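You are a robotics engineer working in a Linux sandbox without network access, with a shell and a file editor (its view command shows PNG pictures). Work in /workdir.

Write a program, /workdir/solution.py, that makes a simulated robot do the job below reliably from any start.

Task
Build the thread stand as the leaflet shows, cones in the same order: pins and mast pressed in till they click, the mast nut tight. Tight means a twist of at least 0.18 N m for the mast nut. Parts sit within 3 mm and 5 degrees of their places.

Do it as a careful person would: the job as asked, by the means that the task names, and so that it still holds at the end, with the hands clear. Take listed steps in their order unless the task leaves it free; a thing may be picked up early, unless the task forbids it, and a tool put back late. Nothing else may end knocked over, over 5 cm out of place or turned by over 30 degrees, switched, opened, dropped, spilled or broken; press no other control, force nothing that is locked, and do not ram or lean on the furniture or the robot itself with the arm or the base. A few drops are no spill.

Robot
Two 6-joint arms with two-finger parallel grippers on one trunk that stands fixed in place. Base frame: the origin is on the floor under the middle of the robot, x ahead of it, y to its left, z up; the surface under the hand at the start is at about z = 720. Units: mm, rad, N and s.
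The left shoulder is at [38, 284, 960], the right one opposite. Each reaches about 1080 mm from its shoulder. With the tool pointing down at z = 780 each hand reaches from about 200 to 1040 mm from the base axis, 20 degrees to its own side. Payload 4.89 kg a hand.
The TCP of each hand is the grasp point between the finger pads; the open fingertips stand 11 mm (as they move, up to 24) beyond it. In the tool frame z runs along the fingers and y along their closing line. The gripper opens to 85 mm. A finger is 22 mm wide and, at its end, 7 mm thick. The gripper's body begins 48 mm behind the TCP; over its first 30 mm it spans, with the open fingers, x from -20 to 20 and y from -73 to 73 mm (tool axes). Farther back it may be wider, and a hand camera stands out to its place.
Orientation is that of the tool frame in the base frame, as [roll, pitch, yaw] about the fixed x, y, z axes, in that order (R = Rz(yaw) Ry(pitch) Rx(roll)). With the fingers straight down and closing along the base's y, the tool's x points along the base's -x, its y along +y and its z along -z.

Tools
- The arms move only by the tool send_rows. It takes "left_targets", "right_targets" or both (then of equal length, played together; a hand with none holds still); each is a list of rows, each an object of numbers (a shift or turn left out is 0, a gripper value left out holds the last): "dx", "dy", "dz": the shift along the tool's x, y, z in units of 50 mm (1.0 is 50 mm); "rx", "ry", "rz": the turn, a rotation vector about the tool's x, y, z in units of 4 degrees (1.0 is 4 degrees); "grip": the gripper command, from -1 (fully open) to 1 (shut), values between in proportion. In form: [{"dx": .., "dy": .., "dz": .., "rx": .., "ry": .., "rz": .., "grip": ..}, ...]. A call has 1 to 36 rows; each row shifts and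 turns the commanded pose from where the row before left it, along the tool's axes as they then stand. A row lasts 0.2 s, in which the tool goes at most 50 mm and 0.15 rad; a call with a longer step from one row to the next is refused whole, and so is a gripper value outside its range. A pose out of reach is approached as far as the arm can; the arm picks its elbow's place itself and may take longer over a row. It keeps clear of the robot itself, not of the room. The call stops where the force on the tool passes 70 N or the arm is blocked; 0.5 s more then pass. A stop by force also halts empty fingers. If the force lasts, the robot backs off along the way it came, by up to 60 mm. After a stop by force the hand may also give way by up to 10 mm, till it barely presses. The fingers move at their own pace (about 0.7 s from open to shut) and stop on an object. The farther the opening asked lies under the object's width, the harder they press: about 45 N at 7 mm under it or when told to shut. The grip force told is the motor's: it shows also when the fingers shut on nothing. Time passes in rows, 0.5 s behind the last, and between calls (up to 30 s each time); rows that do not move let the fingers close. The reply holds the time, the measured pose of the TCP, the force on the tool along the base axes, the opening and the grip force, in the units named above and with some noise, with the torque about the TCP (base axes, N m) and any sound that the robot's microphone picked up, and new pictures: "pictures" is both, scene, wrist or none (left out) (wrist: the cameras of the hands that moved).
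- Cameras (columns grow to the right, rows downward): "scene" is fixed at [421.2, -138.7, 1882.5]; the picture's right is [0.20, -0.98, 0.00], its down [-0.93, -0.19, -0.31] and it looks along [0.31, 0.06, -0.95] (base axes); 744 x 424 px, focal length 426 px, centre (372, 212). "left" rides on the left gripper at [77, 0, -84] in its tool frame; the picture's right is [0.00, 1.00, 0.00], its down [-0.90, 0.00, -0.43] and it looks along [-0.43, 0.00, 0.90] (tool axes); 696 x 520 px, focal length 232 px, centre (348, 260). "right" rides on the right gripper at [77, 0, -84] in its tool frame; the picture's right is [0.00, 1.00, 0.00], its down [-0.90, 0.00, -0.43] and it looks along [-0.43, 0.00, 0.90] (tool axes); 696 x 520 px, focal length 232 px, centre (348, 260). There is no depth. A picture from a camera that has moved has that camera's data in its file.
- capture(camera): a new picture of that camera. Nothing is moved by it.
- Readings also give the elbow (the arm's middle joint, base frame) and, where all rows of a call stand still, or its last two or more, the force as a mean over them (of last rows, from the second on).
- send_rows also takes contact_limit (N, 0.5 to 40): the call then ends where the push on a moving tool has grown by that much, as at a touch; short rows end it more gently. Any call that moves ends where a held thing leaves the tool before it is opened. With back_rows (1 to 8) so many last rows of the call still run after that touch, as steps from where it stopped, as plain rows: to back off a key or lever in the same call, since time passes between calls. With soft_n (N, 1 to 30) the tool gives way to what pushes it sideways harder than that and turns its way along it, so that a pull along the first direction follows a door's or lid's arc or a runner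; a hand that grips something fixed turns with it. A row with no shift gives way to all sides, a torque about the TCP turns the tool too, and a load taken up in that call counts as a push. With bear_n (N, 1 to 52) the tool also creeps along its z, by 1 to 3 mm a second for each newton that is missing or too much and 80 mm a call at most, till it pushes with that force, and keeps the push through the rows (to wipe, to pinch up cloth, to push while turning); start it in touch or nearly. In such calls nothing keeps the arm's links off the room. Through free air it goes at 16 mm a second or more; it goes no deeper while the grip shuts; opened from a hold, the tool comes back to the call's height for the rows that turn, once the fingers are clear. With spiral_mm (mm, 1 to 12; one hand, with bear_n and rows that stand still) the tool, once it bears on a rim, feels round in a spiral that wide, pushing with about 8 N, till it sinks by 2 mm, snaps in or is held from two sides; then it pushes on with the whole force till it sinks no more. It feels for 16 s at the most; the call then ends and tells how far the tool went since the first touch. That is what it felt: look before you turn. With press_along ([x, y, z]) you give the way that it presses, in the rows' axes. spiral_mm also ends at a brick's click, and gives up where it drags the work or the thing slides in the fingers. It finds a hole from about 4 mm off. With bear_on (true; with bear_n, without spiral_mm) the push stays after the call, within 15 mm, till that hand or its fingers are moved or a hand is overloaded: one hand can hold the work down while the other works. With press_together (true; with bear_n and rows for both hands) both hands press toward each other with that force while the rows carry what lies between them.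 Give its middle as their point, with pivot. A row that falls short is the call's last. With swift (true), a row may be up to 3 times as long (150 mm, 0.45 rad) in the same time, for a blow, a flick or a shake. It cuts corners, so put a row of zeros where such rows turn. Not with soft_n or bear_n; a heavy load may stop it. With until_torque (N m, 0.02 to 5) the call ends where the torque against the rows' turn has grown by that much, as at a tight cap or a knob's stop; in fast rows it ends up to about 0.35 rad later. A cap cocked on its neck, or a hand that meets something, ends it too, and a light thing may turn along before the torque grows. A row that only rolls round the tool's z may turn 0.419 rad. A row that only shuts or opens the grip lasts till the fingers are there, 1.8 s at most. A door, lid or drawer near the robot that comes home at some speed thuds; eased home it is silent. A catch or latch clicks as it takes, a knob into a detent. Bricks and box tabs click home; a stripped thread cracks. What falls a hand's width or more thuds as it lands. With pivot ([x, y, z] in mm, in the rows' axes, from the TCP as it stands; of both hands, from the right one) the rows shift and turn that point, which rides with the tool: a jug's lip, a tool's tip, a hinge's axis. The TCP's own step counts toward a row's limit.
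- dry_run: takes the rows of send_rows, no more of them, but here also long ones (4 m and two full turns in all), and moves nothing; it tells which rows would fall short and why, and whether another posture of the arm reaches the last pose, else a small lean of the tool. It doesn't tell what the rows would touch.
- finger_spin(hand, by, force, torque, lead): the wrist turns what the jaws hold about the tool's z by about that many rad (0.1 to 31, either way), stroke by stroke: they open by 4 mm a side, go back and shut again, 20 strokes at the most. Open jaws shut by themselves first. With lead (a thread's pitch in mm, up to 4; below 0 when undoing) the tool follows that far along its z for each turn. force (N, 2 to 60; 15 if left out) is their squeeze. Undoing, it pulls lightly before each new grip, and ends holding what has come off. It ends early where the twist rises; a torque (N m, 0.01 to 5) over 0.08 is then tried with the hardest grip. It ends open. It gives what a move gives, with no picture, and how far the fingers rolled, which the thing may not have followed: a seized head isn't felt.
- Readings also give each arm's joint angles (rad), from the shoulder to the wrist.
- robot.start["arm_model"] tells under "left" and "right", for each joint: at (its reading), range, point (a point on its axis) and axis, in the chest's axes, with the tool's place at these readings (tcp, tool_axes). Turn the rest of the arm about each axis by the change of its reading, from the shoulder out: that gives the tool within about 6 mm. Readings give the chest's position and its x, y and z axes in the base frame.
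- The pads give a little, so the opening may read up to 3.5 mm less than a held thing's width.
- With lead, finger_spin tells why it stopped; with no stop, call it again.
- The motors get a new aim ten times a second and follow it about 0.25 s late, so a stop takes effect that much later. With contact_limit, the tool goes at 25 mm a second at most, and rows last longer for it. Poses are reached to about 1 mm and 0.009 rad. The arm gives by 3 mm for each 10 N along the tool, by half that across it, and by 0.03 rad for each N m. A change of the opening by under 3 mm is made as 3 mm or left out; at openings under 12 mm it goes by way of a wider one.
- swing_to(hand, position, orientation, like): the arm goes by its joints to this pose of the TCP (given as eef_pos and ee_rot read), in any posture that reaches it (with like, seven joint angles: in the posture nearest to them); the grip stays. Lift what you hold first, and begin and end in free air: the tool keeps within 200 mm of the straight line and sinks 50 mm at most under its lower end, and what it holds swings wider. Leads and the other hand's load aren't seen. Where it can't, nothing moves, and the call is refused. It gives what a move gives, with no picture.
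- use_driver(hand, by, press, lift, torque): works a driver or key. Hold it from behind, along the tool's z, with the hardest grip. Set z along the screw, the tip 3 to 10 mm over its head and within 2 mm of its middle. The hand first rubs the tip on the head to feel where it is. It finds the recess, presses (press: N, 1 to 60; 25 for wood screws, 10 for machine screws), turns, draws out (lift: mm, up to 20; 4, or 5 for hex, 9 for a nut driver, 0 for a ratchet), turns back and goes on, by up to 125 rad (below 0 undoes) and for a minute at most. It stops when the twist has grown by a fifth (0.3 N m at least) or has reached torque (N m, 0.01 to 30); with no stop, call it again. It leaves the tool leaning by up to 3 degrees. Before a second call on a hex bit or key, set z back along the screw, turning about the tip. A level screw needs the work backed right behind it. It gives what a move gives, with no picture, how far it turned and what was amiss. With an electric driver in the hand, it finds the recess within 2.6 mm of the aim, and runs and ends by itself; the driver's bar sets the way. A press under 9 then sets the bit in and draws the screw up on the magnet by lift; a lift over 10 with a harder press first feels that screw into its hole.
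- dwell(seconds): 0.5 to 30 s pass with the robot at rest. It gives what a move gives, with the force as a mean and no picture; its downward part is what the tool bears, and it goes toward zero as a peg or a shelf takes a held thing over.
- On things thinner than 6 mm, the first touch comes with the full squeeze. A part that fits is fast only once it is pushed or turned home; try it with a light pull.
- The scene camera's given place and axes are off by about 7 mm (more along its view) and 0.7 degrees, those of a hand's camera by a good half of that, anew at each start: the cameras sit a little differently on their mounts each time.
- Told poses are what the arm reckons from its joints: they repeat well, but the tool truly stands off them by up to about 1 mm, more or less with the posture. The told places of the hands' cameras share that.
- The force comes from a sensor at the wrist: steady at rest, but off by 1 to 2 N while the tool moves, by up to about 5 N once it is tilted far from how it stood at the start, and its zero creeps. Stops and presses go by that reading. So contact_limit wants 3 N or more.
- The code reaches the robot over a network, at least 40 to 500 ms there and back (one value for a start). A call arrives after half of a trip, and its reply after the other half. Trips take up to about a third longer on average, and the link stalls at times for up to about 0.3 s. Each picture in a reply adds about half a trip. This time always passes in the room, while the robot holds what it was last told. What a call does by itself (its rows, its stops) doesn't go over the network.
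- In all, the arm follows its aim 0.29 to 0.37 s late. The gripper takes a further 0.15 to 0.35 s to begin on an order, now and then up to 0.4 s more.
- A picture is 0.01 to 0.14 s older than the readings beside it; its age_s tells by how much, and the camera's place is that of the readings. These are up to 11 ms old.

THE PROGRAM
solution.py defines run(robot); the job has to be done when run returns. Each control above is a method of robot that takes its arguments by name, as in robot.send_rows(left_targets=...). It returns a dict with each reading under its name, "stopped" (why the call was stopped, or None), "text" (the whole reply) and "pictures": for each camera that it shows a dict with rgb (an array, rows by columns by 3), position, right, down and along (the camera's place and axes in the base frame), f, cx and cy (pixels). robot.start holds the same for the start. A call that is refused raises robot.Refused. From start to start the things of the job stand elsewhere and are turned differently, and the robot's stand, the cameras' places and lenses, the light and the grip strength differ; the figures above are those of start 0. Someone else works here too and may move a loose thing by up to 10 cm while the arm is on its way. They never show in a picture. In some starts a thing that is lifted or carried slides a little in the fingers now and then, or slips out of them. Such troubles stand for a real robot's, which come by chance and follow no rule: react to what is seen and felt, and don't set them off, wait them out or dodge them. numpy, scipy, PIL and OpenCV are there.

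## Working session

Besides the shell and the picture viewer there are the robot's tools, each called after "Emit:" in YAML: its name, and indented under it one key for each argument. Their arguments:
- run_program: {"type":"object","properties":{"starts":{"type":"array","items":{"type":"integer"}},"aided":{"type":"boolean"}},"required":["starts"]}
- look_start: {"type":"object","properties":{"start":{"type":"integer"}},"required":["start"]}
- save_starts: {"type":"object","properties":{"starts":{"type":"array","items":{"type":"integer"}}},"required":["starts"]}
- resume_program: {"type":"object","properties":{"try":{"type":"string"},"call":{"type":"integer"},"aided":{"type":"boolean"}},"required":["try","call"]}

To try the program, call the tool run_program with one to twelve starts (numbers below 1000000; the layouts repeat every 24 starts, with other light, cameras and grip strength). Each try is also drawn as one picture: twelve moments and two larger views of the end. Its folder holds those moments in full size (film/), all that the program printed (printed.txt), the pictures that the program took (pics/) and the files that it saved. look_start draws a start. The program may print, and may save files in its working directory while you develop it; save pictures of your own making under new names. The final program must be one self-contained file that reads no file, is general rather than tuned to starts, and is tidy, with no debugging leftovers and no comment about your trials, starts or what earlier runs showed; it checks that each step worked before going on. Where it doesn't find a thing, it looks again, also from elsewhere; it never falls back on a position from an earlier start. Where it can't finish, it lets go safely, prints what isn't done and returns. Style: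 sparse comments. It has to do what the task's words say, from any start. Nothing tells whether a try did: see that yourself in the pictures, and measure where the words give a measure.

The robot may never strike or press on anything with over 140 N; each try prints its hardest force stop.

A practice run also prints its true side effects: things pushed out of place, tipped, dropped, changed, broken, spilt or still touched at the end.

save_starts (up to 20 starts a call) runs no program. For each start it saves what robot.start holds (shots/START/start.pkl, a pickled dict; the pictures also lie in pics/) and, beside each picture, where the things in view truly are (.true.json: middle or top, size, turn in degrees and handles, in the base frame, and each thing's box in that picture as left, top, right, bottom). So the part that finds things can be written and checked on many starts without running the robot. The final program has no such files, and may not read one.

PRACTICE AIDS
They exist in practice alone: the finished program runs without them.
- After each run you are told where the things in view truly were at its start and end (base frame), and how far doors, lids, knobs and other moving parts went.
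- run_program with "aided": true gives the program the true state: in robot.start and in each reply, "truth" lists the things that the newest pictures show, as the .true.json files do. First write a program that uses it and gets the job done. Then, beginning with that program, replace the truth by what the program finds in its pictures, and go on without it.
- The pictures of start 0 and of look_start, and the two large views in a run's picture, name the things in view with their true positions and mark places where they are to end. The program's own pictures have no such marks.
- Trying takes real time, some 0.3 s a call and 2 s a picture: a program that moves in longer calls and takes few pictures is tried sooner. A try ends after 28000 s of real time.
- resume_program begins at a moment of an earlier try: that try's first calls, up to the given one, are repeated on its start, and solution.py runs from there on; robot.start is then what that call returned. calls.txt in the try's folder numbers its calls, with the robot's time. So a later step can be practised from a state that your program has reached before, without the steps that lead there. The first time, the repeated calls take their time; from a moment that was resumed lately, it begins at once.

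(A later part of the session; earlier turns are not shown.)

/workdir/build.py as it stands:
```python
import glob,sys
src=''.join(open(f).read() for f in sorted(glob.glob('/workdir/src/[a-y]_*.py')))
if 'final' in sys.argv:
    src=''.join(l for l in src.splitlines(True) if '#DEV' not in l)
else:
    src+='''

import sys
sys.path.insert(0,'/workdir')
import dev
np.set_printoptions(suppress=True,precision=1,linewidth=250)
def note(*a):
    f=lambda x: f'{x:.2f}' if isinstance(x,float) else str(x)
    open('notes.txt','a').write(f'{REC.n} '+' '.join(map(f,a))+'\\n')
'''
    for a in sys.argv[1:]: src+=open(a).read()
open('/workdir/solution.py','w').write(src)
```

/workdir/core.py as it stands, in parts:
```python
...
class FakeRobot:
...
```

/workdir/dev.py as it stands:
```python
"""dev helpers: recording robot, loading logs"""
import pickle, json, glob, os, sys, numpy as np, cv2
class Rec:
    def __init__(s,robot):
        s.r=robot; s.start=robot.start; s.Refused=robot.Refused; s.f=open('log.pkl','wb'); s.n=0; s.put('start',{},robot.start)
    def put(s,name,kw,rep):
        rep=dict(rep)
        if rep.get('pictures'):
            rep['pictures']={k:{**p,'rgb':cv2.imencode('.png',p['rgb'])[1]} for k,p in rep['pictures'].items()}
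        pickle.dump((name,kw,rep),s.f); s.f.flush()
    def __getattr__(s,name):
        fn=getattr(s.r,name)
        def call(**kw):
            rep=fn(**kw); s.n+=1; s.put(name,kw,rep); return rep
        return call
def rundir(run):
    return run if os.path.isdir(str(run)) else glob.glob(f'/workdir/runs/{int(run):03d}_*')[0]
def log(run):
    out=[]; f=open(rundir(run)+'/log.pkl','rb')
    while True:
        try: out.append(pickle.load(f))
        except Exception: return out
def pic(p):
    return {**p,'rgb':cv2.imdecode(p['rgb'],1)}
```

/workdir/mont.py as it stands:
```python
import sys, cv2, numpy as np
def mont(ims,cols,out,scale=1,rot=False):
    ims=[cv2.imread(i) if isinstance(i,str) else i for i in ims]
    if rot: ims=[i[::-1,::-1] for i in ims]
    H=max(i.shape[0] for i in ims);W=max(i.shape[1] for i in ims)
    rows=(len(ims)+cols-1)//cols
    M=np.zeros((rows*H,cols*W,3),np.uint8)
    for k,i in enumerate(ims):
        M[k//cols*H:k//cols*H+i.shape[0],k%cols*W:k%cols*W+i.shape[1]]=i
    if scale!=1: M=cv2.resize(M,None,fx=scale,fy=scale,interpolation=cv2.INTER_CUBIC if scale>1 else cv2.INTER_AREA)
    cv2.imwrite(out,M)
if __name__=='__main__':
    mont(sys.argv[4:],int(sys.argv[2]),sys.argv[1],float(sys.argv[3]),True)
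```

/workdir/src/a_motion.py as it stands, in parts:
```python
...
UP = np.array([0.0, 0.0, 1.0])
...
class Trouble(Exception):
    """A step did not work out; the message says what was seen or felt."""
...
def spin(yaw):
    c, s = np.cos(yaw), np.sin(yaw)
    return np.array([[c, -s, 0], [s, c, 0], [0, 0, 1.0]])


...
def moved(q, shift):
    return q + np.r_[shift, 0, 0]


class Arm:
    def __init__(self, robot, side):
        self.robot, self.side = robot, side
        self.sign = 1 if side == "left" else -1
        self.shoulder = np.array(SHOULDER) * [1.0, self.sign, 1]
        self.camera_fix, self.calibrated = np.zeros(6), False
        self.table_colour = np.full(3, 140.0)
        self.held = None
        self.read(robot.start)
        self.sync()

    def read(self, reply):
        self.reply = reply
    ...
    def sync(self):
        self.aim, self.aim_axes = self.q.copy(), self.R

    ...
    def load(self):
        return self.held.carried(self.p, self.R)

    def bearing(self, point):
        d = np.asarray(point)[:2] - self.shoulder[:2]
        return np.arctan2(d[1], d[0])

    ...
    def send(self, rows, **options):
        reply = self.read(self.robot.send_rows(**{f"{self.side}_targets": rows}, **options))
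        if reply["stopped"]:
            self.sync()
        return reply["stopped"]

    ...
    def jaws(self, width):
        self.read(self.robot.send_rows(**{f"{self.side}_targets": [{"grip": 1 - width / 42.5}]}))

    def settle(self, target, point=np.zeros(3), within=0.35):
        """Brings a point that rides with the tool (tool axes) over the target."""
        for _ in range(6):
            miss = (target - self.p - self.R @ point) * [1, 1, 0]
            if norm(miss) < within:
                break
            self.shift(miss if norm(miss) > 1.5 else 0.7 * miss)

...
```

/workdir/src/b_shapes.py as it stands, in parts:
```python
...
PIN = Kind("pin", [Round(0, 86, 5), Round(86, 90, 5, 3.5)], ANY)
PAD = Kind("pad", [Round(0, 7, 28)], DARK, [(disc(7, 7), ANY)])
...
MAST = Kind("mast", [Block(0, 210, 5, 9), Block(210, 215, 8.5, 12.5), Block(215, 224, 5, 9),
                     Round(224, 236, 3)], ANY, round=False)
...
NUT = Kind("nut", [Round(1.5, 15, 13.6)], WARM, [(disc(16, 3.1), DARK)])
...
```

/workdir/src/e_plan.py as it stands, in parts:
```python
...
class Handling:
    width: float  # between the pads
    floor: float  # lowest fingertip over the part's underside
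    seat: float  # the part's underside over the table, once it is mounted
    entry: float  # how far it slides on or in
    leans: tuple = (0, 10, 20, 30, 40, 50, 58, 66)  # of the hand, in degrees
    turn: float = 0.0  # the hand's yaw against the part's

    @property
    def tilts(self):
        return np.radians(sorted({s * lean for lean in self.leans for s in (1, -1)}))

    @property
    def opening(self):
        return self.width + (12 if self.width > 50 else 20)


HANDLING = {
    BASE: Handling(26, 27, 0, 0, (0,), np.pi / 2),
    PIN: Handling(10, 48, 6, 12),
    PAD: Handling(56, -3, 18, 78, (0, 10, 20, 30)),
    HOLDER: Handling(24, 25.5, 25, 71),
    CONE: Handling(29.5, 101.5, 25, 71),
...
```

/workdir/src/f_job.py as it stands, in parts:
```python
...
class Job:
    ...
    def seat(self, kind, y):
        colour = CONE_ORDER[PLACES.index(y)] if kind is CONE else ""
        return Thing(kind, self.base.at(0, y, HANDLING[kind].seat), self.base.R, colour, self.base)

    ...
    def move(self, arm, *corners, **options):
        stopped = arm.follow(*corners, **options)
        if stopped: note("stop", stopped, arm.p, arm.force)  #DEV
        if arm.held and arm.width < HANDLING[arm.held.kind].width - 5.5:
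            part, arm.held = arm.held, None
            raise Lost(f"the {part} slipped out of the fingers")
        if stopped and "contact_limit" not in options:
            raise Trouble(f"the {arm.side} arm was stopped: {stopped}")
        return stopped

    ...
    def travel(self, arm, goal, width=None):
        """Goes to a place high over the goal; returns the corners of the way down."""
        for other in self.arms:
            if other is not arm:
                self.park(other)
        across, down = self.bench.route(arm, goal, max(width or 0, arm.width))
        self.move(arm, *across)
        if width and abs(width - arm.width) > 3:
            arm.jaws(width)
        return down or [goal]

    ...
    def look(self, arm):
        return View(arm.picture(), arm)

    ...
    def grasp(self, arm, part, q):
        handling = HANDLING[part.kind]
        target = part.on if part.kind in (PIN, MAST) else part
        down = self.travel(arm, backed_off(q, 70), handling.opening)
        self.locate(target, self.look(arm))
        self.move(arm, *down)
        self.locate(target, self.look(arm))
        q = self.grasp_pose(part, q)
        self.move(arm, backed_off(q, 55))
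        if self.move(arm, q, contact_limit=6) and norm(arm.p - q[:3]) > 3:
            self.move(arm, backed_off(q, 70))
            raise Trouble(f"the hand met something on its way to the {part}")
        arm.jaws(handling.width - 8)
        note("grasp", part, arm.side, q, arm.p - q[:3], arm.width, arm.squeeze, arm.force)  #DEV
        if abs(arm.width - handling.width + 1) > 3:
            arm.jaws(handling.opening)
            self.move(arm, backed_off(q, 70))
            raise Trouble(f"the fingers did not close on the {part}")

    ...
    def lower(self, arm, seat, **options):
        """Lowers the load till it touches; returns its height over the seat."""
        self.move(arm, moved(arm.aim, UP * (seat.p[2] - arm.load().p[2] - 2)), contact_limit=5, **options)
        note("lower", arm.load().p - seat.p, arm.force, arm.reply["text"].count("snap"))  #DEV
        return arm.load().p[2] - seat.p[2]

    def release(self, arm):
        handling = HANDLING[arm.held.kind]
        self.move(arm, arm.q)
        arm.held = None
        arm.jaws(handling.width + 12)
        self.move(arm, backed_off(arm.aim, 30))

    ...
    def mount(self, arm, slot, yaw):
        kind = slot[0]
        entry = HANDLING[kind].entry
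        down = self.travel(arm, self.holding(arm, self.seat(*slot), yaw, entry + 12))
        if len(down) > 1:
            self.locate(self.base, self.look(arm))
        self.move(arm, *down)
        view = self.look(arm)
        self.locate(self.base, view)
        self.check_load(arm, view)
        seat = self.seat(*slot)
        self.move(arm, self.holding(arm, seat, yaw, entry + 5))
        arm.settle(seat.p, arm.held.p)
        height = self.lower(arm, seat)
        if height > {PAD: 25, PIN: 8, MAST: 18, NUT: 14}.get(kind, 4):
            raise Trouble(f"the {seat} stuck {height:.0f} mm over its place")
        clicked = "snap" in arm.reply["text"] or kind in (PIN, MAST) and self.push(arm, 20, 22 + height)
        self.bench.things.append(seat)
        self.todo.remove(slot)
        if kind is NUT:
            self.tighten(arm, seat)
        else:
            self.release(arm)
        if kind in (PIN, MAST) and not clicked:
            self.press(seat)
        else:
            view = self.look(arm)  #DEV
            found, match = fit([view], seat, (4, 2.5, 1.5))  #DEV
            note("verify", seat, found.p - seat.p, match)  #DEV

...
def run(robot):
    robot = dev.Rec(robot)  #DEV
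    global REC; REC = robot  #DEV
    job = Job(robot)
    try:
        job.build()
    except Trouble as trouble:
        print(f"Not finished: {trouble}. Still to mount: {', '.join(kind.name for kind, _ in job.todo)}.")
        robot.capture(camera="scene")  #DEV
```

```bash
cd /workdir && cat > t9.py <<'E'
from core import *
import sys
L=dev.log(sys.argv[1]); lo,hi=int(sys.argv[2]),int(sys.argv[3]); side=sys.argv[4] if len(sys.argv)>4 else 'right'
a=Arm(FakeRobot(L[0][2]),side); p,R=a.p.copy(),a.R.copy(); J=np.array(L[0][2][side+'_joint angles'])
for i,(n,kw,rep) in enumerate(L[1:],1):
    if n=='capture': continue
    if side+'_targets' not in kw and kw.get('hand')!=side: continue
    p0=p.copy()
    for r in kw.get(side+'_targets',[]):
        p=p+R@np.array([r.get(k,0) for k in('dx','dy','dz')])*50; R=R@Rotation.from_rotvec([r.get(k,0)*4 for k in('rx','ry','rz')],degrees=True).as_matrix()
    m0=a.p.copy(); a.read(rep); A=spin(a.bearing(a.p)); J1=np.array(rep[side+'_joint angles'])
    if lo<=i<=hi: print(i,'cmd',((p-p0)@A).round(1),'moved',((a.p-m0)@A).round(1),'err',((a.p-p)@A).round(1),'rot',(Rotation.from_matrix(a.R@R.T).as_rotvec()@A*1000).round(),'F',(a.force@A).round(1),'w',a.width,'STOP' if rep['stopped'] else '', 'snap'*('snap' in rep['text']))
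    if rep['stopped']: p,R=a.p.copy(),a.R.copy()
E
python t9.py 14 54 146 | cut -c1-170 | sed 's/  */ /g'
```

```text
54 cmd [0. 0. 0.] moved [-0.3 0.5 0.9] err [-0.2 -0. 2.9] rot [ 1. -4. -3.] F [-0.5 -0.1 0.3] w 30.4 
56 cmd [ 0. 0. -13.2] moved [ -0.1 0.2 -13.6] err [-0.3 0.2 2.6] rot [ 1. -4. -3.] F [0.3 0.1 0.6] w 30.4 
58 cmd [ 0.6 -0.2 -15. ] moved [ 1.3 -0.2 -14.8] err [0.4 0.2 2.8] rot [ 1. -4. -3.] F [-0.1 0.4 0.7] w 30.4 
59 cmd [ 0. 0. -55.] moved [ -0.3 -0.3 -55.1] err [ 0.1 -0.1 2.7] rot [ 1. -4. -3.] F [-0.3 0.4 0.3] w 30.4 
60 cmd [0. 0. 0.] moved [-0.1 0. 0. ] err [ 0. -0.1 2.7] rot [ 1. -4. -3.] F [-0.7 -0. 0.6] w 9.9 
62 cmd [ 0. 0. 45.] moved [-0.2 0.1 44.2] err [-0.2 0.1 1.9] rot [ 1. -4. -3.] F [ 0.3 0.6 -1. ] w 9.9 
63 cmd [-94.6 156.6 101.7] moved [-94.6 156.6 101.8] err [-0.1 0.1 2. ] rot [ 3. -5. -3.] F [-0.2 -0.1 -0.7] w 9.9 
65 cmd [ 0. 0. -120.] moved [ 0.4 -0. -119.7] err [0.3 0.1 2.3] rot [ 3. -3. -5.] F [0.3 0.8 0.2] w 9.9 
67 cmd [ 1.7 -0.1 -7. ] moved [ 1.3 0.3 -6.6] err [-0.1 0.4 2.7] rot [ 3. -4. -5.] F [ 0.3 0.4 -0.4] w 9.9 
68 cmd [-0.1 -0.4 0. ] moved [-0. -0.1 -0.4] err [-0. 0.7 2.3] rot [ 3. -4. -5.] F [ 0. 0.4 -0.5] w 9.9 
69 cmd [-0.1 -0.4 0. ] moved [ 0.6 -1.2 -0.1] err [ 0.6 -0.1 2.2] rot [ 3. -4. -5.] F [-0.5 0.5 -0.4] w 9.9 
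70 cmd [-0.5 0.5 0. ] moved [-0.9 0.5 -0.1] err [ 0.2 -0.1 2.1] rot [ 3. -4. -5.] F [ 0. 0.9 -0.3] w 9.9 
71 cmd [ 0. 0. -21.1] moved [ 0.2 0.3 -15.2] err [0.4 0.1 8. ] rot [ 5. -4. -5.] F [ 0.8 0.5 -1.9] w 9.9 STOP 
72 cmd [ 0. 0. -25.9] moved [ 1. -0.2 -14.8] err [ 1. -0.2 11.1] rot [-3. -6. 9.] F [-0.5 2. 17.8] w 9.9 snap
73 cmd [ 1. -0.2 11.1] moved [-0.1 0. 0. ] err [-0.1 0. 0. ] rot [-2. 0. 0.] F [ 1.2 1.4 -3.8] w 9.9 
74 cmd [0. 0. 0.] moved [-0.1 0.1 1.9] err [-0.2 0.1 1.9] rot [-2. 0. 8.] F [-0. 0.3 -0.6] w 21.7 
75 cmd [ 0. 0. 30.] moved [ 0.1 -0.3 29.8] err [-0.1 -0.2 1.7] rot [-2. -2. 8.] F [-0.4 0.4 -0.2] w 21.7 
77 cmd [117. -98.3 74.5] moved [116.5 -98. 75.5] err [-0.5 0.1 2.7] rot [-6. 1. 4.] F [-0.3 -0.2 0.3] w 21.7 
78 cmd [0. 0. 0.] moved [ 0.4 0.7 -0.7] err [-0.1 0.9 2. ] rot [-6. 2. 6.] F [-0. 0.5 -0.1] w 29.6 
80 cmd [ 0. 0. -26.3] moved [ 0.9 -0.1 -26.4] err [0.8 0.7 1.9] rot [-6. 2. 6.] F [-0.4 0.1 0.2] w 29.6 
82 cmd [ 0.1 0.2 -15. ] moved [ -0.5 -0. -14.4] err [0.2 0.5 2.5] rot [-6. 2. 6.] F [-0.6 0.1 0.1] w 29.6 
83 cmd [ 0. 0. -55.] moved [ 0. -0.4 -55.3] err [0.2 0.1 2.2] rot [-6. 2. 6.] F [-0.2 0.2 0.1] w 29.6 
84 cmd [0. 0. 0.] moved [0. 0. 0.] err [0.2 0.1 2.2] rot [-6. 2. 6.] F [0.1 0.6 0.1] w 9.9 
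86 cmd [ 0. 0. 45.] moved [-0.2 0.3 45.6] err [0.1 0.4 2.8] rot [-6. 2. 6.] F [-0.6 1.1 -0.8] w 9.9 
87 cmd [ 81.6 364.7 101.2] moved [ 80.9 366.1 98.4] err [-0.4 1.8 -0. ] rot [2. 6. 7.] F [-0.5 -0.4 -0.7] w 9.9 
89 cmd [ -0. -0. -120.] moved [ -0.3 -0.8 -119.9] err [-0.7 1. 0.1] rot [-6. 0. 4.] F [-0.3 0.1 -0.4] w 9.9 
91 cmd [-1.1 0.2 -7. ] moved [-1.6 -0.1 -7.8] err [-1.2 0.6 -0.7] rot [-6. 0. 4.] F [-0.2 1.2 0.3] w 9.9 
92 cmd [ 0.9 -0.2 0. ] moved [1.4 0.3 0.2] err [-0.7 1.1 -0.5] rot [-6. 0. 4.] F [0.1 0. 0. ] w 9.9 
93 cmd [-0.1 -0.4 0. ] moved [-0.3 -0.7 0.5] err [-1. 0.7 -0. ] rot [-6. 0. 4.] F [ 0.3 -0.2 -0.7] w 9.9 
94 cmd [ 0. 0. -19.] moved [ 0.1 0.4 -11.9] err [-0.8 1.1 7.1] rot [-4. -2. 4.] F [ 1.5 0.2 -4.1] w 9.9 STOP 
95 cmd [ 0. 0. -27.1] moved [ 0.6 -0.4 -5.3] err [ 0.6 -0.4 21.8] rot [-1. -2. 0.] F [0.4 0.5 0.5] w 9.9 STOP snap
96 cmd [0. 0. 0.] moved [-0.1 -0.1 0. ] err [-0.1 -0.1 0. ] rot [ 2. -0. 0.] F [ 3.1 -0.1 -0.8] w 9.9 
97 cmd [0. 0. 0.] moved [-1. 0.7 -0.1] err [-1. 0.7 -0.1] rot [-2. 6. -0.] F [-0. 0.7 0. ] w 21.7 
98 cmd [ 0. 0. 30.] moved [ 0.7 -1.2 29.4] err [-0.3 -0.5 -0.7] rot [-3. 5. -0.] F [-0.2 0.6 -0.4] w 21.7 
100 cmd [ 67.5 -324.8 64.3] moved [ 68. -323.2 65.4] err [0.3 1.1 0.4] rot [0. 5. 3.] F [-0.1 0.3 -0.1] w 21.7 
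101 cmd [0. 0. 0.] moved [-0.4 -1. 0.2] err [-0.1 0. 0.6] rot [0. 5. 3.] F [-0.5 0.4 -0.3] w 29.6 
103 cmd [ -0. -0. -26.3] moved [ -0.2 0.1 -26.8] err [-0.3 0.2 0.1] rot [0. 5. 3.] F [0.2 0.4 0.5] w 29.6 
105 cmd [ -0.8 0.1 -15. ] moved [ -1. -0.3 -14.3] err [-0.5 -0.3 0.8] rot [0. 5. 3.] F [ 0.3 0.7 -0.4] w 29.6 
106 cmd [ 0. 0. -55.] moved [ -0.6 -0.3 -56.1] err [-1.1 -0.6 -0.3] rot [0. 5. 3.] F [-0. 0.4 0.1] w 29.6 
107 cmd [0. 0. 0.] moved [-0. 0.3 1. ] err [-1.1 -0.2 0.7] rot [0. 5. 3.] F [-0.5 0.7 2. ] w 9.9 
109 cmd [ 0. 0. 45.] moved [ 0.1 0.1 43.9] err [-1. -0.2 -0.4] rot [0. 5. 3.] F [-0. 0.5 -1.6] w 9.9 
110 cmd [ -8.5 258.9 99.7] moved [ -6.9 259.1 99.8] err [ 0.6 0.3 -0.3] rot [ 3. 7. -4.] F [ 0.4 0.3 -0.4] w 9.9 
112 cmd [ 0. 0. -120.] moved [ -0.9 -0.6 -119.5] err [-0.3 -0.3 0.2] rot [ 2. 7. -5.] F [-0.2 -0.1 -0.5] w 9.9 
114 cmd [ 0.5 0.1 -7. ] moved [ 0.1 -0. -6.6] err [-0.7 -0.4 0.6] rot [ 2. 7. -5.] F [ 0.3 0.4 -0.9] w 9.9 
115 cmd [0.9 0.2 0. ] moved [ 0.6 0.7 -0.7] err [-1. 0. -0.1] rot [2. 7. 0.] F [ 0.4 0.9 -0.7] w 9.9 
116 cmd [ 0.5 -0.3 0. ] moved [ 0.3 -0.6 0.2] err [-1.1 -0.3 0.1] rot [2. 7. 0.] F [ 0.5 1. -0.6] w 9.9 
117 cmd [0.2 0.2 0. ] moved [ 0. -0.1 0.4] err [-1.3 -0.6 0.5] rot [2. 7. 0.] F [ 0.6 0.6 -0.7] w 9.9 
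118 cmd [0.2 0.3 0. ] moved [ 0.5 0.4 -0.5] err [-1.1 -0.5 0. ] rot [2. 7. 0.] F [ 0. 0.1 -1.2] w 9.9 
119 cmd [ 0. 0. -19.] moved [ -0.2 0.5 -10.8] err [-1.2 0.1 8.2] rot [ 1. 10. 0.] F [ 1. 0.6 -3.2] w 9.9 STOP 
120 cmd [ 0. 0. -28.2] moved [ 0.8 0.6 -6.5] err [ 0.8 0.6 21.7] rot [ 3. -1. 0.] F [-0.1 1.2 -0.5] w 9.9 STOP snap
121 cmd [0. 0. 0.] moved [-0.3 -0.2 0. ] err [-0.3 -0.2 0. ] rot [ 4. -2. 2.] F [ 1.5 2.1 -0.3] w 9.9 
122 cmd [0. 0. 0.] moved [-0.2 -0.4 -0.4] err [-0.6 -0.6 -0.4] rot [-8. -4. 0.] F [-0.4 0.1 -0.4] w 22.4 
123 cmd [ 0.2 0.2 30. ] moved [-0.2 0.1 29.9] err [-0.9 -0.7 -0.5] rot [-6. -3. 2.] F [-0.3 0.5 -0.9] w 22.4 
125 cmd [ 114.1 -362.6 66.5] moved [ 113.7 -362.5 68.3] err [-1. -0.9 1.3] rot [-2. -7. 1.] F [-0.1 0.2 -0.7] w 22.4 
126 cmd [0. 0. 0.] moved [ 0.1 0.1 -0.1] err [-0.9 -0.8 1.2] rot [-4. -6. -0.] F [-0.7 -0.4 -0.4] w 30.4 
128 cmd [ 0. 0. -24.6] moved [ -0.4 0.4 -24.6] err [-1.2 -0.4 1.2] rot [-3. -8. 1.] F [-0.9 -1. -0.9] w 30.4 
130 cmd [ 0.8 1.4 -15. ] moved [ 0.9 0.9 -15.2] err [-1.1 -1. 1. ] rot [-4. -6. -0.] F [-1. -0.7 -0.5] w 30.4 
131 cmd [ 0. 0. -55.] moved [ 0.6 0.1 -55.2] err [-0.5 -0.9 0.8] rot [-4. -6. -0.] F [-0.4 -0.5 -0.9] w 30.4 
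132 cmd [0. 0. 0.] moved [-0.1 -0.1 0.7] err [-0.6 -1. 1.5] rot [-4. -6. -0.] F [-0.7 -0.8 -0.1] w 9.9 
134 cmd [ 0. 0. 45.] moved [-0.3 -0.3 44.4] err [-0.9 -1.3 0.9] rot [-3. -5. -0.] F [-0.2 -0.8 -1.5] w 9.9 
135 cmd [-38.8 274.2 100.5] moved [-39.2 275. 99.1] err [-1.7 -0.1 -0.5] rot [-5. -4. -0.] F [-0.1 -0.3 -1. ] w 9.9 
137 cmd [ 0. 0. -120.] moved [ 1.2 -0.5 -119.4] err [-0.5 -0.5 0.1] rot [-5. -6. -1.] F [-0.8 -0. 0. ] w 9.9 
139 cmd [ 1. 0.1 -7. ] moved [ 0.8 -0.4 -7.3] err [-0.7 -1.1 -0.2] rot [-5. -6. -1.] F [-0.3 0.1 -0.3] w 9.9 
140 cmd [0.3 1.5 0. ] moved [ 0.2 2.2 -0.2] err [-0.7 -0.4 -0.4] rot [-6. -5. -3.] F [-0.1 -0.5 -0.4] w 9.9 
141 cmd [ 0.1 -0.5 0. ] moved [ 0. 0. -0.1] err [-0.8 0.1 -0.5] rot [-6. -5. -1.] F [ 0.1 -0.6 -0.5] w 9.9 
142 cmd [ 0.1 -0.5 0. ] moved [ 0.3 -1.4 0. ] err [-0.6 -0.9 -0.5] rot [-6. -5. -3.] F [-0.1 -0.3 -0.7] w 9.9 
143 cmd [-0.1 0.5 0. ] moved [0. 0.1 0. ] err [-0.4 -1.3 -0.5] rot [-6. -5. -1.] F [-0.4 0.3 -0.6] w 9.9 
144 cmd [-0.2 0.5 0. ] moved [-0.8 0.5 0. ] err [-1. -1.3 -0.5] rot [-5. -7. -1.] F [-0.5 0.2 -0.1] w 9.9 
145 cmd [0.3 0.1 0. ] moved [ 0.5 0.7 -0.4] err [-0.8 -0.6 -0.9] rot [-6. -5. -1.] F [-0.4 -0.2 -0.8] w 9.9 
146 cmd [ 0. 0. -18.1] moved [ 0.4 0.8 -5.3] err [-0.4 0.2 11.9] rot [-7. -3. -1.] F [-0. -0.3 0.3] w 9.9 STOP 
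```

```bash
cd /workdir && python - <<'E'
p='src/f_job.py'; s=open(p).read()
s=s.replace('''        self.move(arm, *across)
        if width and''','''        self.move(arm, *across)
        arm.aim[:3] = arm.p
        if width and''')
s=s.replace('''if stopped: note("stop", stopped, arm.p, arm.force)  #DEV''','''if stopped and "as much as was asked" not in stopped: note("stop", stopped, arm.p, arm.force)  #DEV''')
s=s.replace('''    def release(self, arm):
        handling = HANDLING[arm.held.kind]
        self.move(arm, arm.q)
''','''    def feel_in(self, arm, seat):
        arm.send([{"dz": 0.0}] * 3, bear_n=9, spiral_mm=5, press_along=(-arm.R[2]).tolist())
        note("spiral", arm.load().p - seat.p, arm.force, arm.reply["stopped"], arm.reply["text"].split("chest axes")[-1][55:].replace("\\n", " "))  #DEV
        arm.sync()
        clicked = "snap" in arm.reply["text"]
        self.relax(arm)
        return arm.load().p[2] - seat.p[2], clicked

    def relax(self, arm):
        """Takes the push off the work."""
        for _ in range(3):
            push = arm.force[2] - arm.idle_force[2]
            if push < 3:
                break
            self.move(arm, moved(arm.aim, UP * push / 2.2))
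        arm.sync()

    def release(self, arm):
        handling = HANDLING[arm.held.kind]
        self.relax(arm)
''')
s=s.replace('''        self.move(arm, moved(arm.aim, UP * (seat.p[2] - arm.load().p[2] - 2)), contact_limit=5, **options)''','''        arm.idle_force = arm.force
        self.move(arm, moved(arm.aim, UP * (seat.p[2] - arm.load().p[2] - 2)), contact_limit=5, **options)''')
s=s.replace('''        height = self.lower(arm, seat)
        if height > {PAD: 25, PIN: 8, MAST: 18, NUT: 14}.get(kind, 4):
            raise Trouble(f"the {seat} stuck {height:.0f} mm over its place")
        clicked = "snap" in arm.reply["text"] or kind in (PIN, MAST) and self.push(arm, 20, 22 + height)
''','''        height, clicked = self.lower(arm, seat), "snap" in arm.reply["text"]
        enough = {PAD: 25, PIN: 8, MAST: 18, NUT: 14}.get(kind, 4)
        if height > enough:
            height, clicked = self.feel_in(arm, seat)
        if height > enough:
            height = self.lower(arm, seat)
        if height > enough:
            raise Trouble(f"the {seat} stuck {height:.0f} mm over its place")
        clicked = clicked or kind in (PIN, MAST) and self.push(arm, 20, 14 + height)
''')
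s=s.replace("arm.jaws(handling.width - 8)","arm.jaws(max(handling.width - 10, 0))")
open(p,'w').write(s)
p='src/a_motion.py'; s=open(p).read()
s=s.replace('''        self.read(robot.start)
        self.sync()
''','''        self.read(robot.start)
        self.sync()
        self.idle_force = self.force
''')
s=s.replace('''within=0.35):
        """Brings a point that rides with the tool (tool axes) over the target."""
        for _ in range(6):''','''within=0.45):
        """Brings a point that rides with the tool (tool axes) over the target."""
        for _ in range(4):''')
open(p,'w').write(s)
E
python build.py
```

```text
(no output)
```

Emit:
run_program:
  starts: [24,47]
  aided: true

```text
start 24: the program ran to its end; ended at 215 s after 151 calls; force stops 0; side effects: none; picture: runs/015_start24/film.png
truly, at the start (base frame, mm): felt pad middle [677.0, -364.0, 741.0], turned 15.0 degrees; cone holder middle [655.0, 275.0, 740.0], turned -60.0 degrees; brown thread cone middle [821.0, 183.0, 778.0], turned -34.0 degrees; felt pad middle [701.0, -450.0, 741.0], turned 15.0 degrees; cone holder middle [605.0, -104.0, 740.0], turned 53.0 degrees; blue thread cone middle [769.0, 436.0, 778.0], turned -121.0 degrees; felt pad middle [760.0, -341.0, 741.0], turned 15.0 degrees; cone holder middle [1036.0, -1.0, 740.0], turned -32.0 degrees; yellow thread cone middle [1042.0, 328.0, 778.0], turned -151.0 degrees; felt pad middle [783.0, -428.0, 741.0], turned 15.0 degrees; cone holder middle [904.0, -104.0, 740.0], turned 177.0 degrees; white thread cone middle [1012.0, 174.0, 778.0], turned 77.0 degrees; thread guide middle [681.0, -98.0, 743.0], turned -94.0 degrees; spool pin middle [926.0, -250.0, 771.0], turned 2.0 degrees; spool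 pin middle [927.0, -295.0, 771.0], turned 2.0 degrees; spool pin middle [928.0, -340.0, 771.0], turned 2.0 degrees
truly, at the end (base frame, mm): felt pad middle [677.0, -364.0, 741.0], turned 15.0 degrees; cone holder middle [655.0, 275.0, 740.0], turned -60.0 degrees; brown thread cone middle [821.0, 183.0, 778.0], turned -34.0 degrees; felt pad middle [701.0, -450.0, 741.0], turned 16.0 degrees; cone holder middle [605.0, -104.0, 740.0], turned 53.0 degrees; blue thread cone middle [769.0, 436.0, 778.0], turned -121.0 degrees; felt pad middle [760.0, -341.0, 741.0], turned 15.0 degrees; cone holder middle [1036.0, -1.0, 740.0], turned -32.0 degrees; yellow thread cone middle [1042.0, 328.0, 778.0], turned -151.0 degrees; felt pad middle [784.0, -428.0, 741.0], turned 15.0 degrees; cone holder middle [904.0, -104.0, 740.0], turned 177.0 degrees; white thread cone middle [1012.0, 174.0, 778.0], turned 77.0 degrees; thread guide middle [681.0, -98.0, 743.0], turned -94.0 degrees; spool pin middle [797.0, -25.0, 771.0], turned 69.0 degrees; spool pin middle [797.0, 55.0, 771.0], turned 74.0 degrees; spool pin middle [798.0, -215.0, 771.0], turned 73.0 degrees
Not finished: the fingers did not close on the pad. Still to mount: pad, pad, pad, pad, holder, holder, holder, holder, cone, cone, cone, cone, mast, guide, nut.

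start 47: the program ran to its end; ended at 189 s after 118 calls; force stops 0; side effects: none; picture: runs/015_start47/film.png
truly, at the start (base frame, mm): felt pad middle [720.0, -326.0, 741.0], turned 6.0 degrees; cone holder middle [661.0, -47.0, 740.0], turned 17.0 degrees; brown thread cone middle [969.0, 274.0, 778.0], turned -102.0 degrees; felt pad middle [729.0, -416.0, 741.0], turned 6.0 degrees; cone holder middle [628.0, 328.0, 740.0], turned -50.0 degrees; blue thread cone middle [695.0, 231.0, 778.0], turned -72.0 degrees; felt pad middle [806.0, -318.0, 741.0], turned 6.0 degrees; cone holder middle [1041.0, 75.0, 740.0], turned -162.0 degrees; yellow thread cone middle [923.0, 439.0, 778.0], turned -111.0 degrees; felt pad middle [815.0, -407.0, 741.0], turned 6.0 degrees; cone holder middle [833.0, 209.0, 740.0], turned 155.0 degrees; white thread cone middle [853.0, 345.0, 778.0], turned -34.0 degrees; thread guide middle [757.0, 2.0, 743.0], turned -93.0 degrees; spool pin middle [980.0, -290.0, 771.0], turned -3.0 degrees; spool pin middle [977.0, -335.0, 771.0], turned -3.0 degrees; spool pin middle [975.0, -380.0, 771.0], turned -3.0 degrees
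truly, at the end (base frame, mm): felt pad middle [720.0, -326.0, 741.0], turned 6.0 degrees; cone holder middle [661.0, -47.0, 740.0], turned 17.0 degrees; brown thread cone middle [969.0, 274.0, 778.0], turned -102.0 degrees; felt pad middle [729.0, -416.0, 741.0], turned 6.0 degrees; cone holder middle [628.0, 328.0, 740.0], turned -50.0 degrees; blue thread cone middle [695.0, 231.0, 778.0], turned -72.0 degrees; felt pad middle [806.0, -318.0, 741.0], turned 6.0 degrees; cone holder middle [1041.0, 75.0, 740.0], turned -162.0 degrees; yellow thread cone middle [923.0, 439.0, 778.0], turned -111.0 degrees; felt pad middle [815.0, -407.0, 741.0], turned 6.0 degrees; cone holder middle [833.0, 209.0, 740.0], turned 155.0 degrees; white thread cone middle [853.0, 345.0, 778.0], turned -34.0 degrees; thread guide middle [757.0, 2.0, 743.0], turned -93.0 degrees; spool pin middle [981.0, -290.0, 771.0], turned -2.0 degrees; spool pin middle [832.0, -171.0, 771.0], turned 129.0 degrees; spool pin middle [833.0, -91.0, 771.0], turned -65.0 degrees
Not finished: the pin slipped out of the fingers. Still to mount: pin, pin, pad, pad, pad, pad, holder, holder, holder, holder, cone, cone, cone, cone, mast, guide, nut.
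```

```bash
cd /workdir; tail -n 12 runs/015_start24/notes.txt | cut -c1-300; echo; tail -n +2 runs/015_start47/notes.txt | cut -c1-300; python - <<'E'
import dev
L=dev.log('/workdir/runs/015_start47')
for i in range(len(L)-7,len(L)): 
    r=L[i][2]; print(i,L[i][0],{k:(v if 'targets' not in k else len(v)) for k,v in L[i][1].items()},r.get('clock'),r.get('right_eef_pos'),r.get('right_grip_width'),r.get('right_gripper_force'),r.get('stopped'),r['text'].split('chest axes')[-1][55:250])
print([t for t in L[-1][2]['truth'] if 'pin' in t['name']])
E
```

```text
122 locate rack [-0.4  0.9  0. ] 0.19 0.65
125 grasp pin right [ 929.1 -378.8  800.9   -1.2    0.3] [ 0.3 -0.1 -0.1] 9.90 51.10 [-0.8 -0.7  0.1]
129 locate base [-0.4  0.   0. ] 0.70 0.82
131 locate base [0.6 0.8 0. ] -0.23 0.64
131 load pin [-0.6  0.  -0. ] 0.67 [ 4.9 -0.  -4.5] 0.50 0.94 9.90
136 lower [-0.2 -0.5  3.8] [ 0.4 -0.4 -4.1] 0
137 push [ 793.8 -137.4  801.2] [-0.7  0.3  0.8] True
140 verify pin [2.2 1.9 0. ] 0.87
140 ==== pad 0.06 right 135
143 locate pad [0. 0. 0.] 0.00 0.82
145 locate pad [ 0.2 -0.2  0. ] 0.00 0.79
148 grasp pad right [ 700.6 -449.8  755.2   -0.5    0. ] [-0.7  0.2  0.6] 47.50 4.30 [-0.1  0.2  1.8]

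52 drag [-16  -8   0] 0.13
55 locate base [ 0.4 -1.   0. ] 0.06 0.73
57 locate base [-0.1  0.   0. ] -0.09 0.56
60 grasp base right [847.1 -30.1 771.4   1.6   0. ] [ 0.1  0.8 -0.6] 26.10 40.00 [-1.3  0.9  1.4]
65 locate base [1.7 1.9 0. ] -0.37 0.64
65 ==== pin 2.36 right -135
68 locate rack [-0.4 -1.   0. ] -0.10 1.00
70 locate rack [-0.  -0.2  0. ] -0.03 1.00
73 grasp pin right [ 976.4 -337.1  800.4   -2.2   -0.2] [ 0.1 -0.3  0.5] 9.80 42.30 [-0.3  1.1  0.9]
77 locate base [-0.3  0.1  0. ] 0.24 0.79
79 locate base [-0.1 -0.2  0. ] -0.05 0.77
79 load pin [-0.7  0.  -0. ] 0.68 [  3.9  -0.  -13.3] 6.16 0.94 9.80
81 lower [0.  0.2 3.9] [-0.2  0.7 -3. ] 0
82 push [ 835.3 -170.9  800.8] [-1.3  0.4  1.2] True
85 verify pin [1.1 0.5 0. ] 0.82
85 ==== pin 1.61 right -55
88 locate rack [0.  1.4 0. ] -0.27 0.76
90 locate rack [ 0.1 -0.1  0. ] -0.07 0.95
93 grasp pin right [ 974.2 -376.8  800.4    2.1   -0.2] [ 0.1 -0.6 -0.1] 10.10 41.60 [-0.2 -0.8  0.8]
97 locate base [0.1 0.5 0. ] -0.10 0.81
99 locate base [0.5 0.2 0. ] -0.07 0.97
99 load pin [-1.2 -0.   0. ] 0.74 [  3.    0.  -13.8] 5.68 0.92 9.80
102 lower [-0.  -0.4  5.1] [ 0.5  0.  -3.5] 0
103 push [833.8 -89.3 801.6] [-0.6 -0.4  1.5] True
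106 verify pin [0.8 0.5 0. ] 0.89
106 ==== pin 1.71 right 135
109 locate rack [ 0.4 -1.8  0. ] 0.32 0.52
111 locate rack [-0.3  0.4  0. ] 0.14 0.51
114 grasp pin right [ 978.2 -290.7  800.4    0.1    0.2] [-0.  -0.2 -0.3] 9.80 42.50 [-0.5  0.4  0.8]
117 stop stopped in row 1 (right hand): the held thing left the tool; the commanded pose is now the measured one [ 978.3 -290.7  848.3] [-0.5  0.7  0.8]
112 send_rows {'right_targets': 1} 182.1 [978.4, -290.9, 855.5] 29.6 0.2 None 
113 send_rows {'right_targets': 2, 'contact_limit': 6} 185.0 [978.2, -291.0, 800.0] 29.6 0.1 None 
114 send_rows {'right_targets': 1} 186.4 [978.2, -290.9, 800.1] 9.8 42.5 None 
115 capture {'camera': 'right'} None None None None None 
116 send_rows {'right_targets': 1} 187.6 [977.8, -290.4, 846.1] 4.7 1.6 None 1.0]]
117 send_rows {'right_targets': 14} 188.3 [978.3, -290.7, 848.3] 0.0 33.5 stopped in row 1 (right hand): the held thing left the tool; the commanded pose is now the measured one 1.0]]
stopped in row 1 (right hand): the held thing left the tool; the commanded pose is now the measured one
118 capture {'camera': 'scene'} None None None None None 
[{'name': 'spool pin', 'centre': [981.0, -290.0, 771.0], 'size': [10.0, 10.0, 90.0], 'yaw': -2.0, 'tilt': 0, 'foot_top_z': [726.0, 816.0]}, {'name': 'spool pin', 'centre': [833.0, -91.0, 771.0], 'size': [10.0, 10.0, 90.0], 'yaw': -65.0, 'tilt': 0, 'foot_top_z': [726.0, 816.0]}, {'name': 'spool pin', 'centre': [972.0, -425.0, 771.0], 'size': [10.0, 10.0, 90.0], 'yaw': -4.0, 'tilt': 0, 'foot_top_z': [726.0, 816.0]}]
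```

```bash
cd /workdir && grep -h "grip" runs/00[6-8]_start0/printed.txt | head -5; grep -n -i "pad\|47\|52" runs/00[5-7]_start0/printed.txt | cut -c1-200 | head -20; python - <<'E'
from core import *
L=dev.log('/workdir/runs/015_start24')
for i in range(len(L)-7,len(L)): 
    r=L[i][2]; print(i,L[i][0],{k:(v if 'targets' not in k else v[-1]) for k,v in L[i][1].items()},r.get('clock'),r.get('right_eef_pos'),r.get('right_grip_width'),r.get('right_gripper_force'),r.get('stopped'))
E
```

```text
runs/005_start0/printed.txt:28:right 8 {} t 47.3 [719.6, -89.2, 880.1] [-3.14, 0.0, 1.234] F [0.9, -0.5, -0.1] T [0.06, 0.12, 0.02] w 85.1 0.0 None {"right joints allow a turn about the tool's z of": 
runs/005_start0/printed.txt:31:right 2 {} t 52.6 [701.1, -91.4, 899.4] [-3.14, 0.002, 0.369] F [-0.1, 0.3, 0.1] T [-0.02, -0.02, 0.0] w 85.1 0.0 None {'left_mean force': [0.38, 0.27, -0.42], 'right_me
runs/005_start0/printed.txt:32:right 10 {} t 56.0 [719.9, -89.8, 880.0] [-3.14, 0.302, 1.639] F [-0.3, 1.0, 1.1] T [-0.09, -0.06, 0.03] w 85.1 0.0 None {"right joints allow a turn about the tool's z o
runs/005_start0/printed.txt:33:right 2 {} t 57.3 [719.9, -89.7, 879.9] [-3.14, 0.302, 1.637] F [-0.2, 1.0, 0.8] T [-0.1, -0.05, 0.03] w 85.1 0.1 None {'left_mean force': [0.48, 0.03, -0.68], 'right_me
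runs/005_start0/printed.txt:39:right 2 {} t 71.9 [721.1, -90.2, 880.2] [3.14, 0.004, -1.241] F [0.7, -0.3, 0.2] T [0.05, 0.07, 0.0] w 85.1 0.1 None {'left_mean force': [0.47, 0.22, -0.27], 'right_mean
runs/005_start0/printed.txt:54:right 5 {} t 102.6 [880.0, -400.1, 980.3] [3.135, 1.004, 2.529] F [-0.9, 4.1, 1.5] T [-0.06, 0.03, -0.31] w 85.1 0.1 None {"right joints allow a turn about the tool's z 
runs/005_start0/printed.txt:65:right 2 {} t 122.7 [680.9, -363.2, 829.6] [-3.138, -0.001, 3.135] F [0.1, -0.6, -0.1] T [0.08, 0.0, -0.01] w 85.1 0.0 None {'left_mean force': [0.03, -0.11, -0.29], 'rig
runs/005_start0/printed.txt:70:right 2 {} t 130.8 [549.9, -365.2, 899.9] [3.136, -0.002, -3.14] F [0.4, 0.1, 0.0] T [0.0, 0.04, 0.0] w 64.4 0.1 None {'left_mean force': [-0.32, -0.61, 0.33], 'right_me
runs/006_start0/printed.txt:4:r 2  t 5.9 [925.8, -252.3, 859.1] [3.137, -0.004, 3.14] F [-0.2, 0.0, -0.2] T [-0.01, -0.04, 0.0] w 30.1 0.2 
runs/006_start0/printed.txt:9:r 3  t 12.5 [924.8, -252.1, 808.3] [-3.138, 0.003, 3.14] F [0.2, 0.1, 0.8] T [-0.01, 0.01, 0.02] w 30.1 0.1 
runs/006_start0/printed.txt:36:r 1  t 47.1 [926.2, -296.1, 859.5] [3.142, 0.003, 3.139] F [-0.2, 0.3, 0.3] T [-0.04, -0.03, 0.0] w 30.4 0.0 
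runs/007_start0/printed.txt:4:r 3  t 7.2 [925.0, -252.2, 807.5] [-3.14, 0.004, 3.14] F [0.3, 0.3, 0.4] T [-0.04, 0.04, 0.02] w 30.1 0.1 
runs/007_start0/printed.txt:5:r 1  t 9.0 [925.1, -252.0, 807.6] [-3.14, 0.004, 3.14] F [-0.1, 0.6, 0.8] T [0.02, -0.01, 0.02] w 10.1 44.3 
runs/007_start0/printed.txt:17:--- pad
runs/007_start0/printed.txt:21:r 1  t 32.9 [676.0, -364.2, 757.2] [-3.14, -0.001, -3.136] F [0.2, 0.4, 0.0] T [-0.06, 0.01, 0.02] w 52.7 0.2 ['stopped in row 1 (right hand): the held thing left the to
runs/007_start0/printed.txt:22:r 6  t 35.4 [675.8, -364.1, 867.5] [-3.14, -0.001, -3.136] F [0.0, -0.1, -0.3] T [0.01, -0.01, 0.0] w 52.4 1.4 
runs/007_start0/printed.txt:23:r 8  t 39.0 [796.9, -26.3, 866.3] [-3.14, -0.001, -3.136] F [-0.5, 0.4, 0.1] T [-0.06, -0.1, 0.02] w 52.7 1.4 
runs/007_start0/printed.txt:24:r 1  t 41.0 [797.9, -24.8, 842.0] [-3.14, -0.002, 3.138] F [0.2, 0.7, 0.1] T [-0.11, 0.01, 0.01] w 52.7 2.7 
runs/007_start0/printed.txt:25:r 1  t 42.2 [798.2, -25.9, 842.0] [-3.14, -0.002, 3.138] F [-0.2, 0.6, 0.5] T [-0.1, -0.03, 0.03] w 52.4 1.3 
runs/007_start0/printed.txt:26:r 1  t 43.3 [796.8, -26.0, 842.1] [3.135, 0.004, -3.138] F [0.6, -0.3, 0.2] T [0.06, 0.06, 0.01] w 52.7 1.1 
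145 capture {'camera': 'right'} None None None None None
146 send_rows {'right_targets': {'dx': -0.006004282207555216, 'dy': 0.0002573195654055751, 'dz': 0.3, 'rx': 0.0, 'ry': 0.0, 'rz': 0.0}} 207.8 [700.1, -449.5, 810.5] 68.4 0.0 None
147 send_rows {'right_targets': {'dx': 0.0, 'dy': 0.0, 'dz': 0.55, 'rx': 0.0, 'ry': 0.0, 'rz': 0.0}, 'contact_limit': 6} 210.6 [699.5, -449.6, 755.2] 68.4 0.0 None
148 send_rows {'right_targets': {'grip': -0.08235294117647052}} 212.1 [699.9, -449.6, 755.8] 47.5 4.3 None
149 send_rows {'right_targets': {'grip': -0.6000000000000001}} 213.6 [699.9, -449.7, 755.8] 68.0 0.1 None
150 send_rows {'right_targets': {'dx': 0.0, 'dy': 0.0, 'dz': -0.7, 'rx': 0.0, 'ry': 0.0, 'rz': 0.0}} 214.7 [700.1, -449.5, 826.0] 68.0 0.1 None
151 capture {'camera': 'scene'} None None None None None
```

```bash
cd /workdir && python - <<'E'
p='src/f_job.py'; s=open(p).read()
s=s.replace("if arm.held and arm.width < HANDLING[arm.held.kind].width - 5.5:","if arm.held and (arm.width < arm.hold[0] - 3 or arm.squeeze < 0.3 * arm.hold[1]):")
s=s.replace("arm.jaws(max(handling.width - 10, 0))","arm.jaws(max(handling.width - 13, 0))\n        arm.hold = arm.width, arm.squeeze")
s=s.replace("if abs(arm.width - handling.width + 1) > 3:","if arm.squeeze < 2 or not -handling.give < arm.width - handling.width < 2:")
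s=s.replace('''        robot.capture(camera="scene")  #DEV''','''        robot.capture(camera="scene")  #DEV
        for arm in job.arms: job.look(arm)  #DEV''')
open(p,'w').write(s)
p='src/e_plan.py'; s=open(p).read()
s=s.replace('''yaw against the part's
''','''yaw against the part's
    give: float = 4.0  # how far it and the pads yield in the grip
''')
s=s.replace("PAD: Handling(56, -3, 18, 78, (0, 10, 20, 30)),","PAD: Handling(56, -3, 18, 78, (0, 10, 20, 30), give=13),")
open(p,'w').write(s)
p='src/a_motion.py'; s=open(p).read()
s=s.replace("        self.held = None\n","        self.held, self.hold = None, None  # the load in the tool's frame; opening and force of the grip on it\n")
open(p,'w').write(s)
E
python build.py
```

```text
(no output)
```

Emit:
run_program:
  starts: [24,26]
  aided: true

```text
start 24: the program ran to its end; ended at 839 s after 473 calls; force stops 0; side effects: none; picture: runs/016_start24/film.png
truly, at the start (base frame, mm): felt pad middle [677.0, -364.0, 741.0], turned 15.0 degrees; cone holder middle [655.0, 275.0, 740.0], turned -60.0 degrees; brown thread cone middle [821.0, 183.0, 778.0], turned -34.0 degrees; felt pad middle [701.0, -450.0, 741.0], turned 15.0 degrees; cone holder middle [605.0, -104.0, 740.0], turned 53.0 degrees; blue thread cone middle [769.0, 436.0, 778.0], turned -121.0 degrees; felt pad middle [760.0, -341.0, 741.0], turned 15.0 degrees; cone holder middle [1036.0, -1.0, 740.0], turned -32.0 degrees; yellow thread cone middle [1042.0, 328.0, 778.0], turned -151.0 degrees; felt pad middle [783.0, -428.0, 741.0], turned 15.0 degrees; cone holder middle [904.0, -104.0, 740.0], turned 177.0 degrees; white thread cone middle [1012.0, 174.0, 778.0], turned 77.0 degrees; thread guide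 middle [681.0, -98.0, 743.0], turned -94.0 degrees; spool pin middle [926.0, -250.0, 771.0], turned 2.0 degrees; spool pin middle [927.0, -295.0, 771.0], turned 2.0 degrees; spool pin middle [928.0, -340.0, 771.0], turned 2.0 degrees
truly, at the end (base frame, mm): felt pad middle [797.0, -25.0, 741.0], turned 72.0 degrees; brown thread cone middle [798.0, 56.0, 803.0], turned -43.0 degrees; felt pad middle [798.0, 55.0, 741.0], turned 88.0 degrees; blue thread cone middle [798.0, -26.0, 803.0], turned -154.0 degrees; felt pad middle [797.0, -215.0, 741.0], turned 66.0 degrees; yellow thread cone middle [798.0, -136.0, 803.0], turned 177.0 degrees; felt pad middle [797.0, -134.0, 741.0], turned 91.0 degrees; white thread cone middle [798.0, -214.0, 803.0], turned 50.0 degrees; thread guide middle [797.0, -80.0, 958.0], turned -90.0 degrees; mast middle [797.0, -80.0, 857.0], turned -90.0 degrees; mast nut middle [797.0, -80.0, 971.0], turned 164.0 degrees

start 26: the program ran to its end; ended at 183 s after 121 calls; force stops 0; side effects: none; picture: runs/016_start26/film.png
truly, at the start (base frame, mm): felt pad middle [706.0, -212.0, 741.0], turned 4.0 degrees; cone holder middle [627.0, 364.0, 740.0], turned -31.0 degrees; brown thread cone middle [1033.0, 125.0, 778.0], turned 158.0 degrees; felt pad middle [712.0, -301.0, 741.0], turned 4.0 degrees; cone holder middle [843.0, 317.0, 740.0], turned 119.0 degrees; blue thread cone middle [789.0, 478.0, 778.0], turned 82.0 degrees; felt pad middle [792.0, -206.0, 741.0], turned 4.0 degrees; cone holder middle [776.0, 348.0, 740.0], turned -7.0 degrees; yellow thread cone middle [1063.0, 410.0, 778.0], turned -124.0 degrees; felt pad middle [798.0, -295.0, 741.0], turned 4.0 degrees; cone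 holder middle [528.0, 389.0, 740.0], turned -154.0 degrees; white thread cone middle [992.0, 250.0, 778.0], turned 49.0 degrees; thread guide middle [703.0, 156.0, 743.0], turned -93.0 degrees; spool pin middle [935.0, -214.0, 771.0], turned -4.0 degrees; spool pin middle [931.0, -259.0, 771.0], turned -4.0 degrees; spool pin middle [928.0, -304.0, 771.0], turned -4.0 degrees
truly, at the end (base frame, mm): felt pad middle [706.0, -212.0, 741.0], turned 4.0 degrees; cone holder middle [627.0, 364.0, 740.0], turned -31.0 degrees; brown thread cone middle [1033.0, 125.0, 778.0], turned 158.0 degrees; felt pad middle [712.0, -301.0, 741.0], turned 4.0 degrees; cone holder middle [843.0, 317.0, 740.0], turned 119.0 degrees; blue thread cone middle [789.0, 478.0, 778.0], turned 82.0 degrees; felt pad middle [792.0, -206.0, 741.0], turned 4.0 degrees; cone holder middle [776.0, 348.0, 740.0], turned -7.0 degrees; yellow thread cone middle [1063.0, 410.0, 778.0], turned -124.0 degrees; felt pad middle [798.0, -295.0, 741.0], turned 4.0 degrees; cone holder middle [528.0, 389.0, 740.0], turned -154.0 degrees; white thread cone middle [992.0, 250.0, 778.0], turned 49.0 degrees; thread guide middle [703.0, 156.0, 743.0], turned -93.0 degrees; spool pin middle [935.0, -214.0, 771.0], turned -4.0 degrees; spool pin middle [797.0, 16.0, 771.0], turned 16.0 degrees; spool pin middle [797.0, -65.0, 771.0], turned 88.0 degrees
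Not finished: the rack is not where it was. Still to mount: pin, pin, pad, pad, pad, pad, holder, holder, holder, holder, cone, cone, cone, cone, mast, guide, nut.
```

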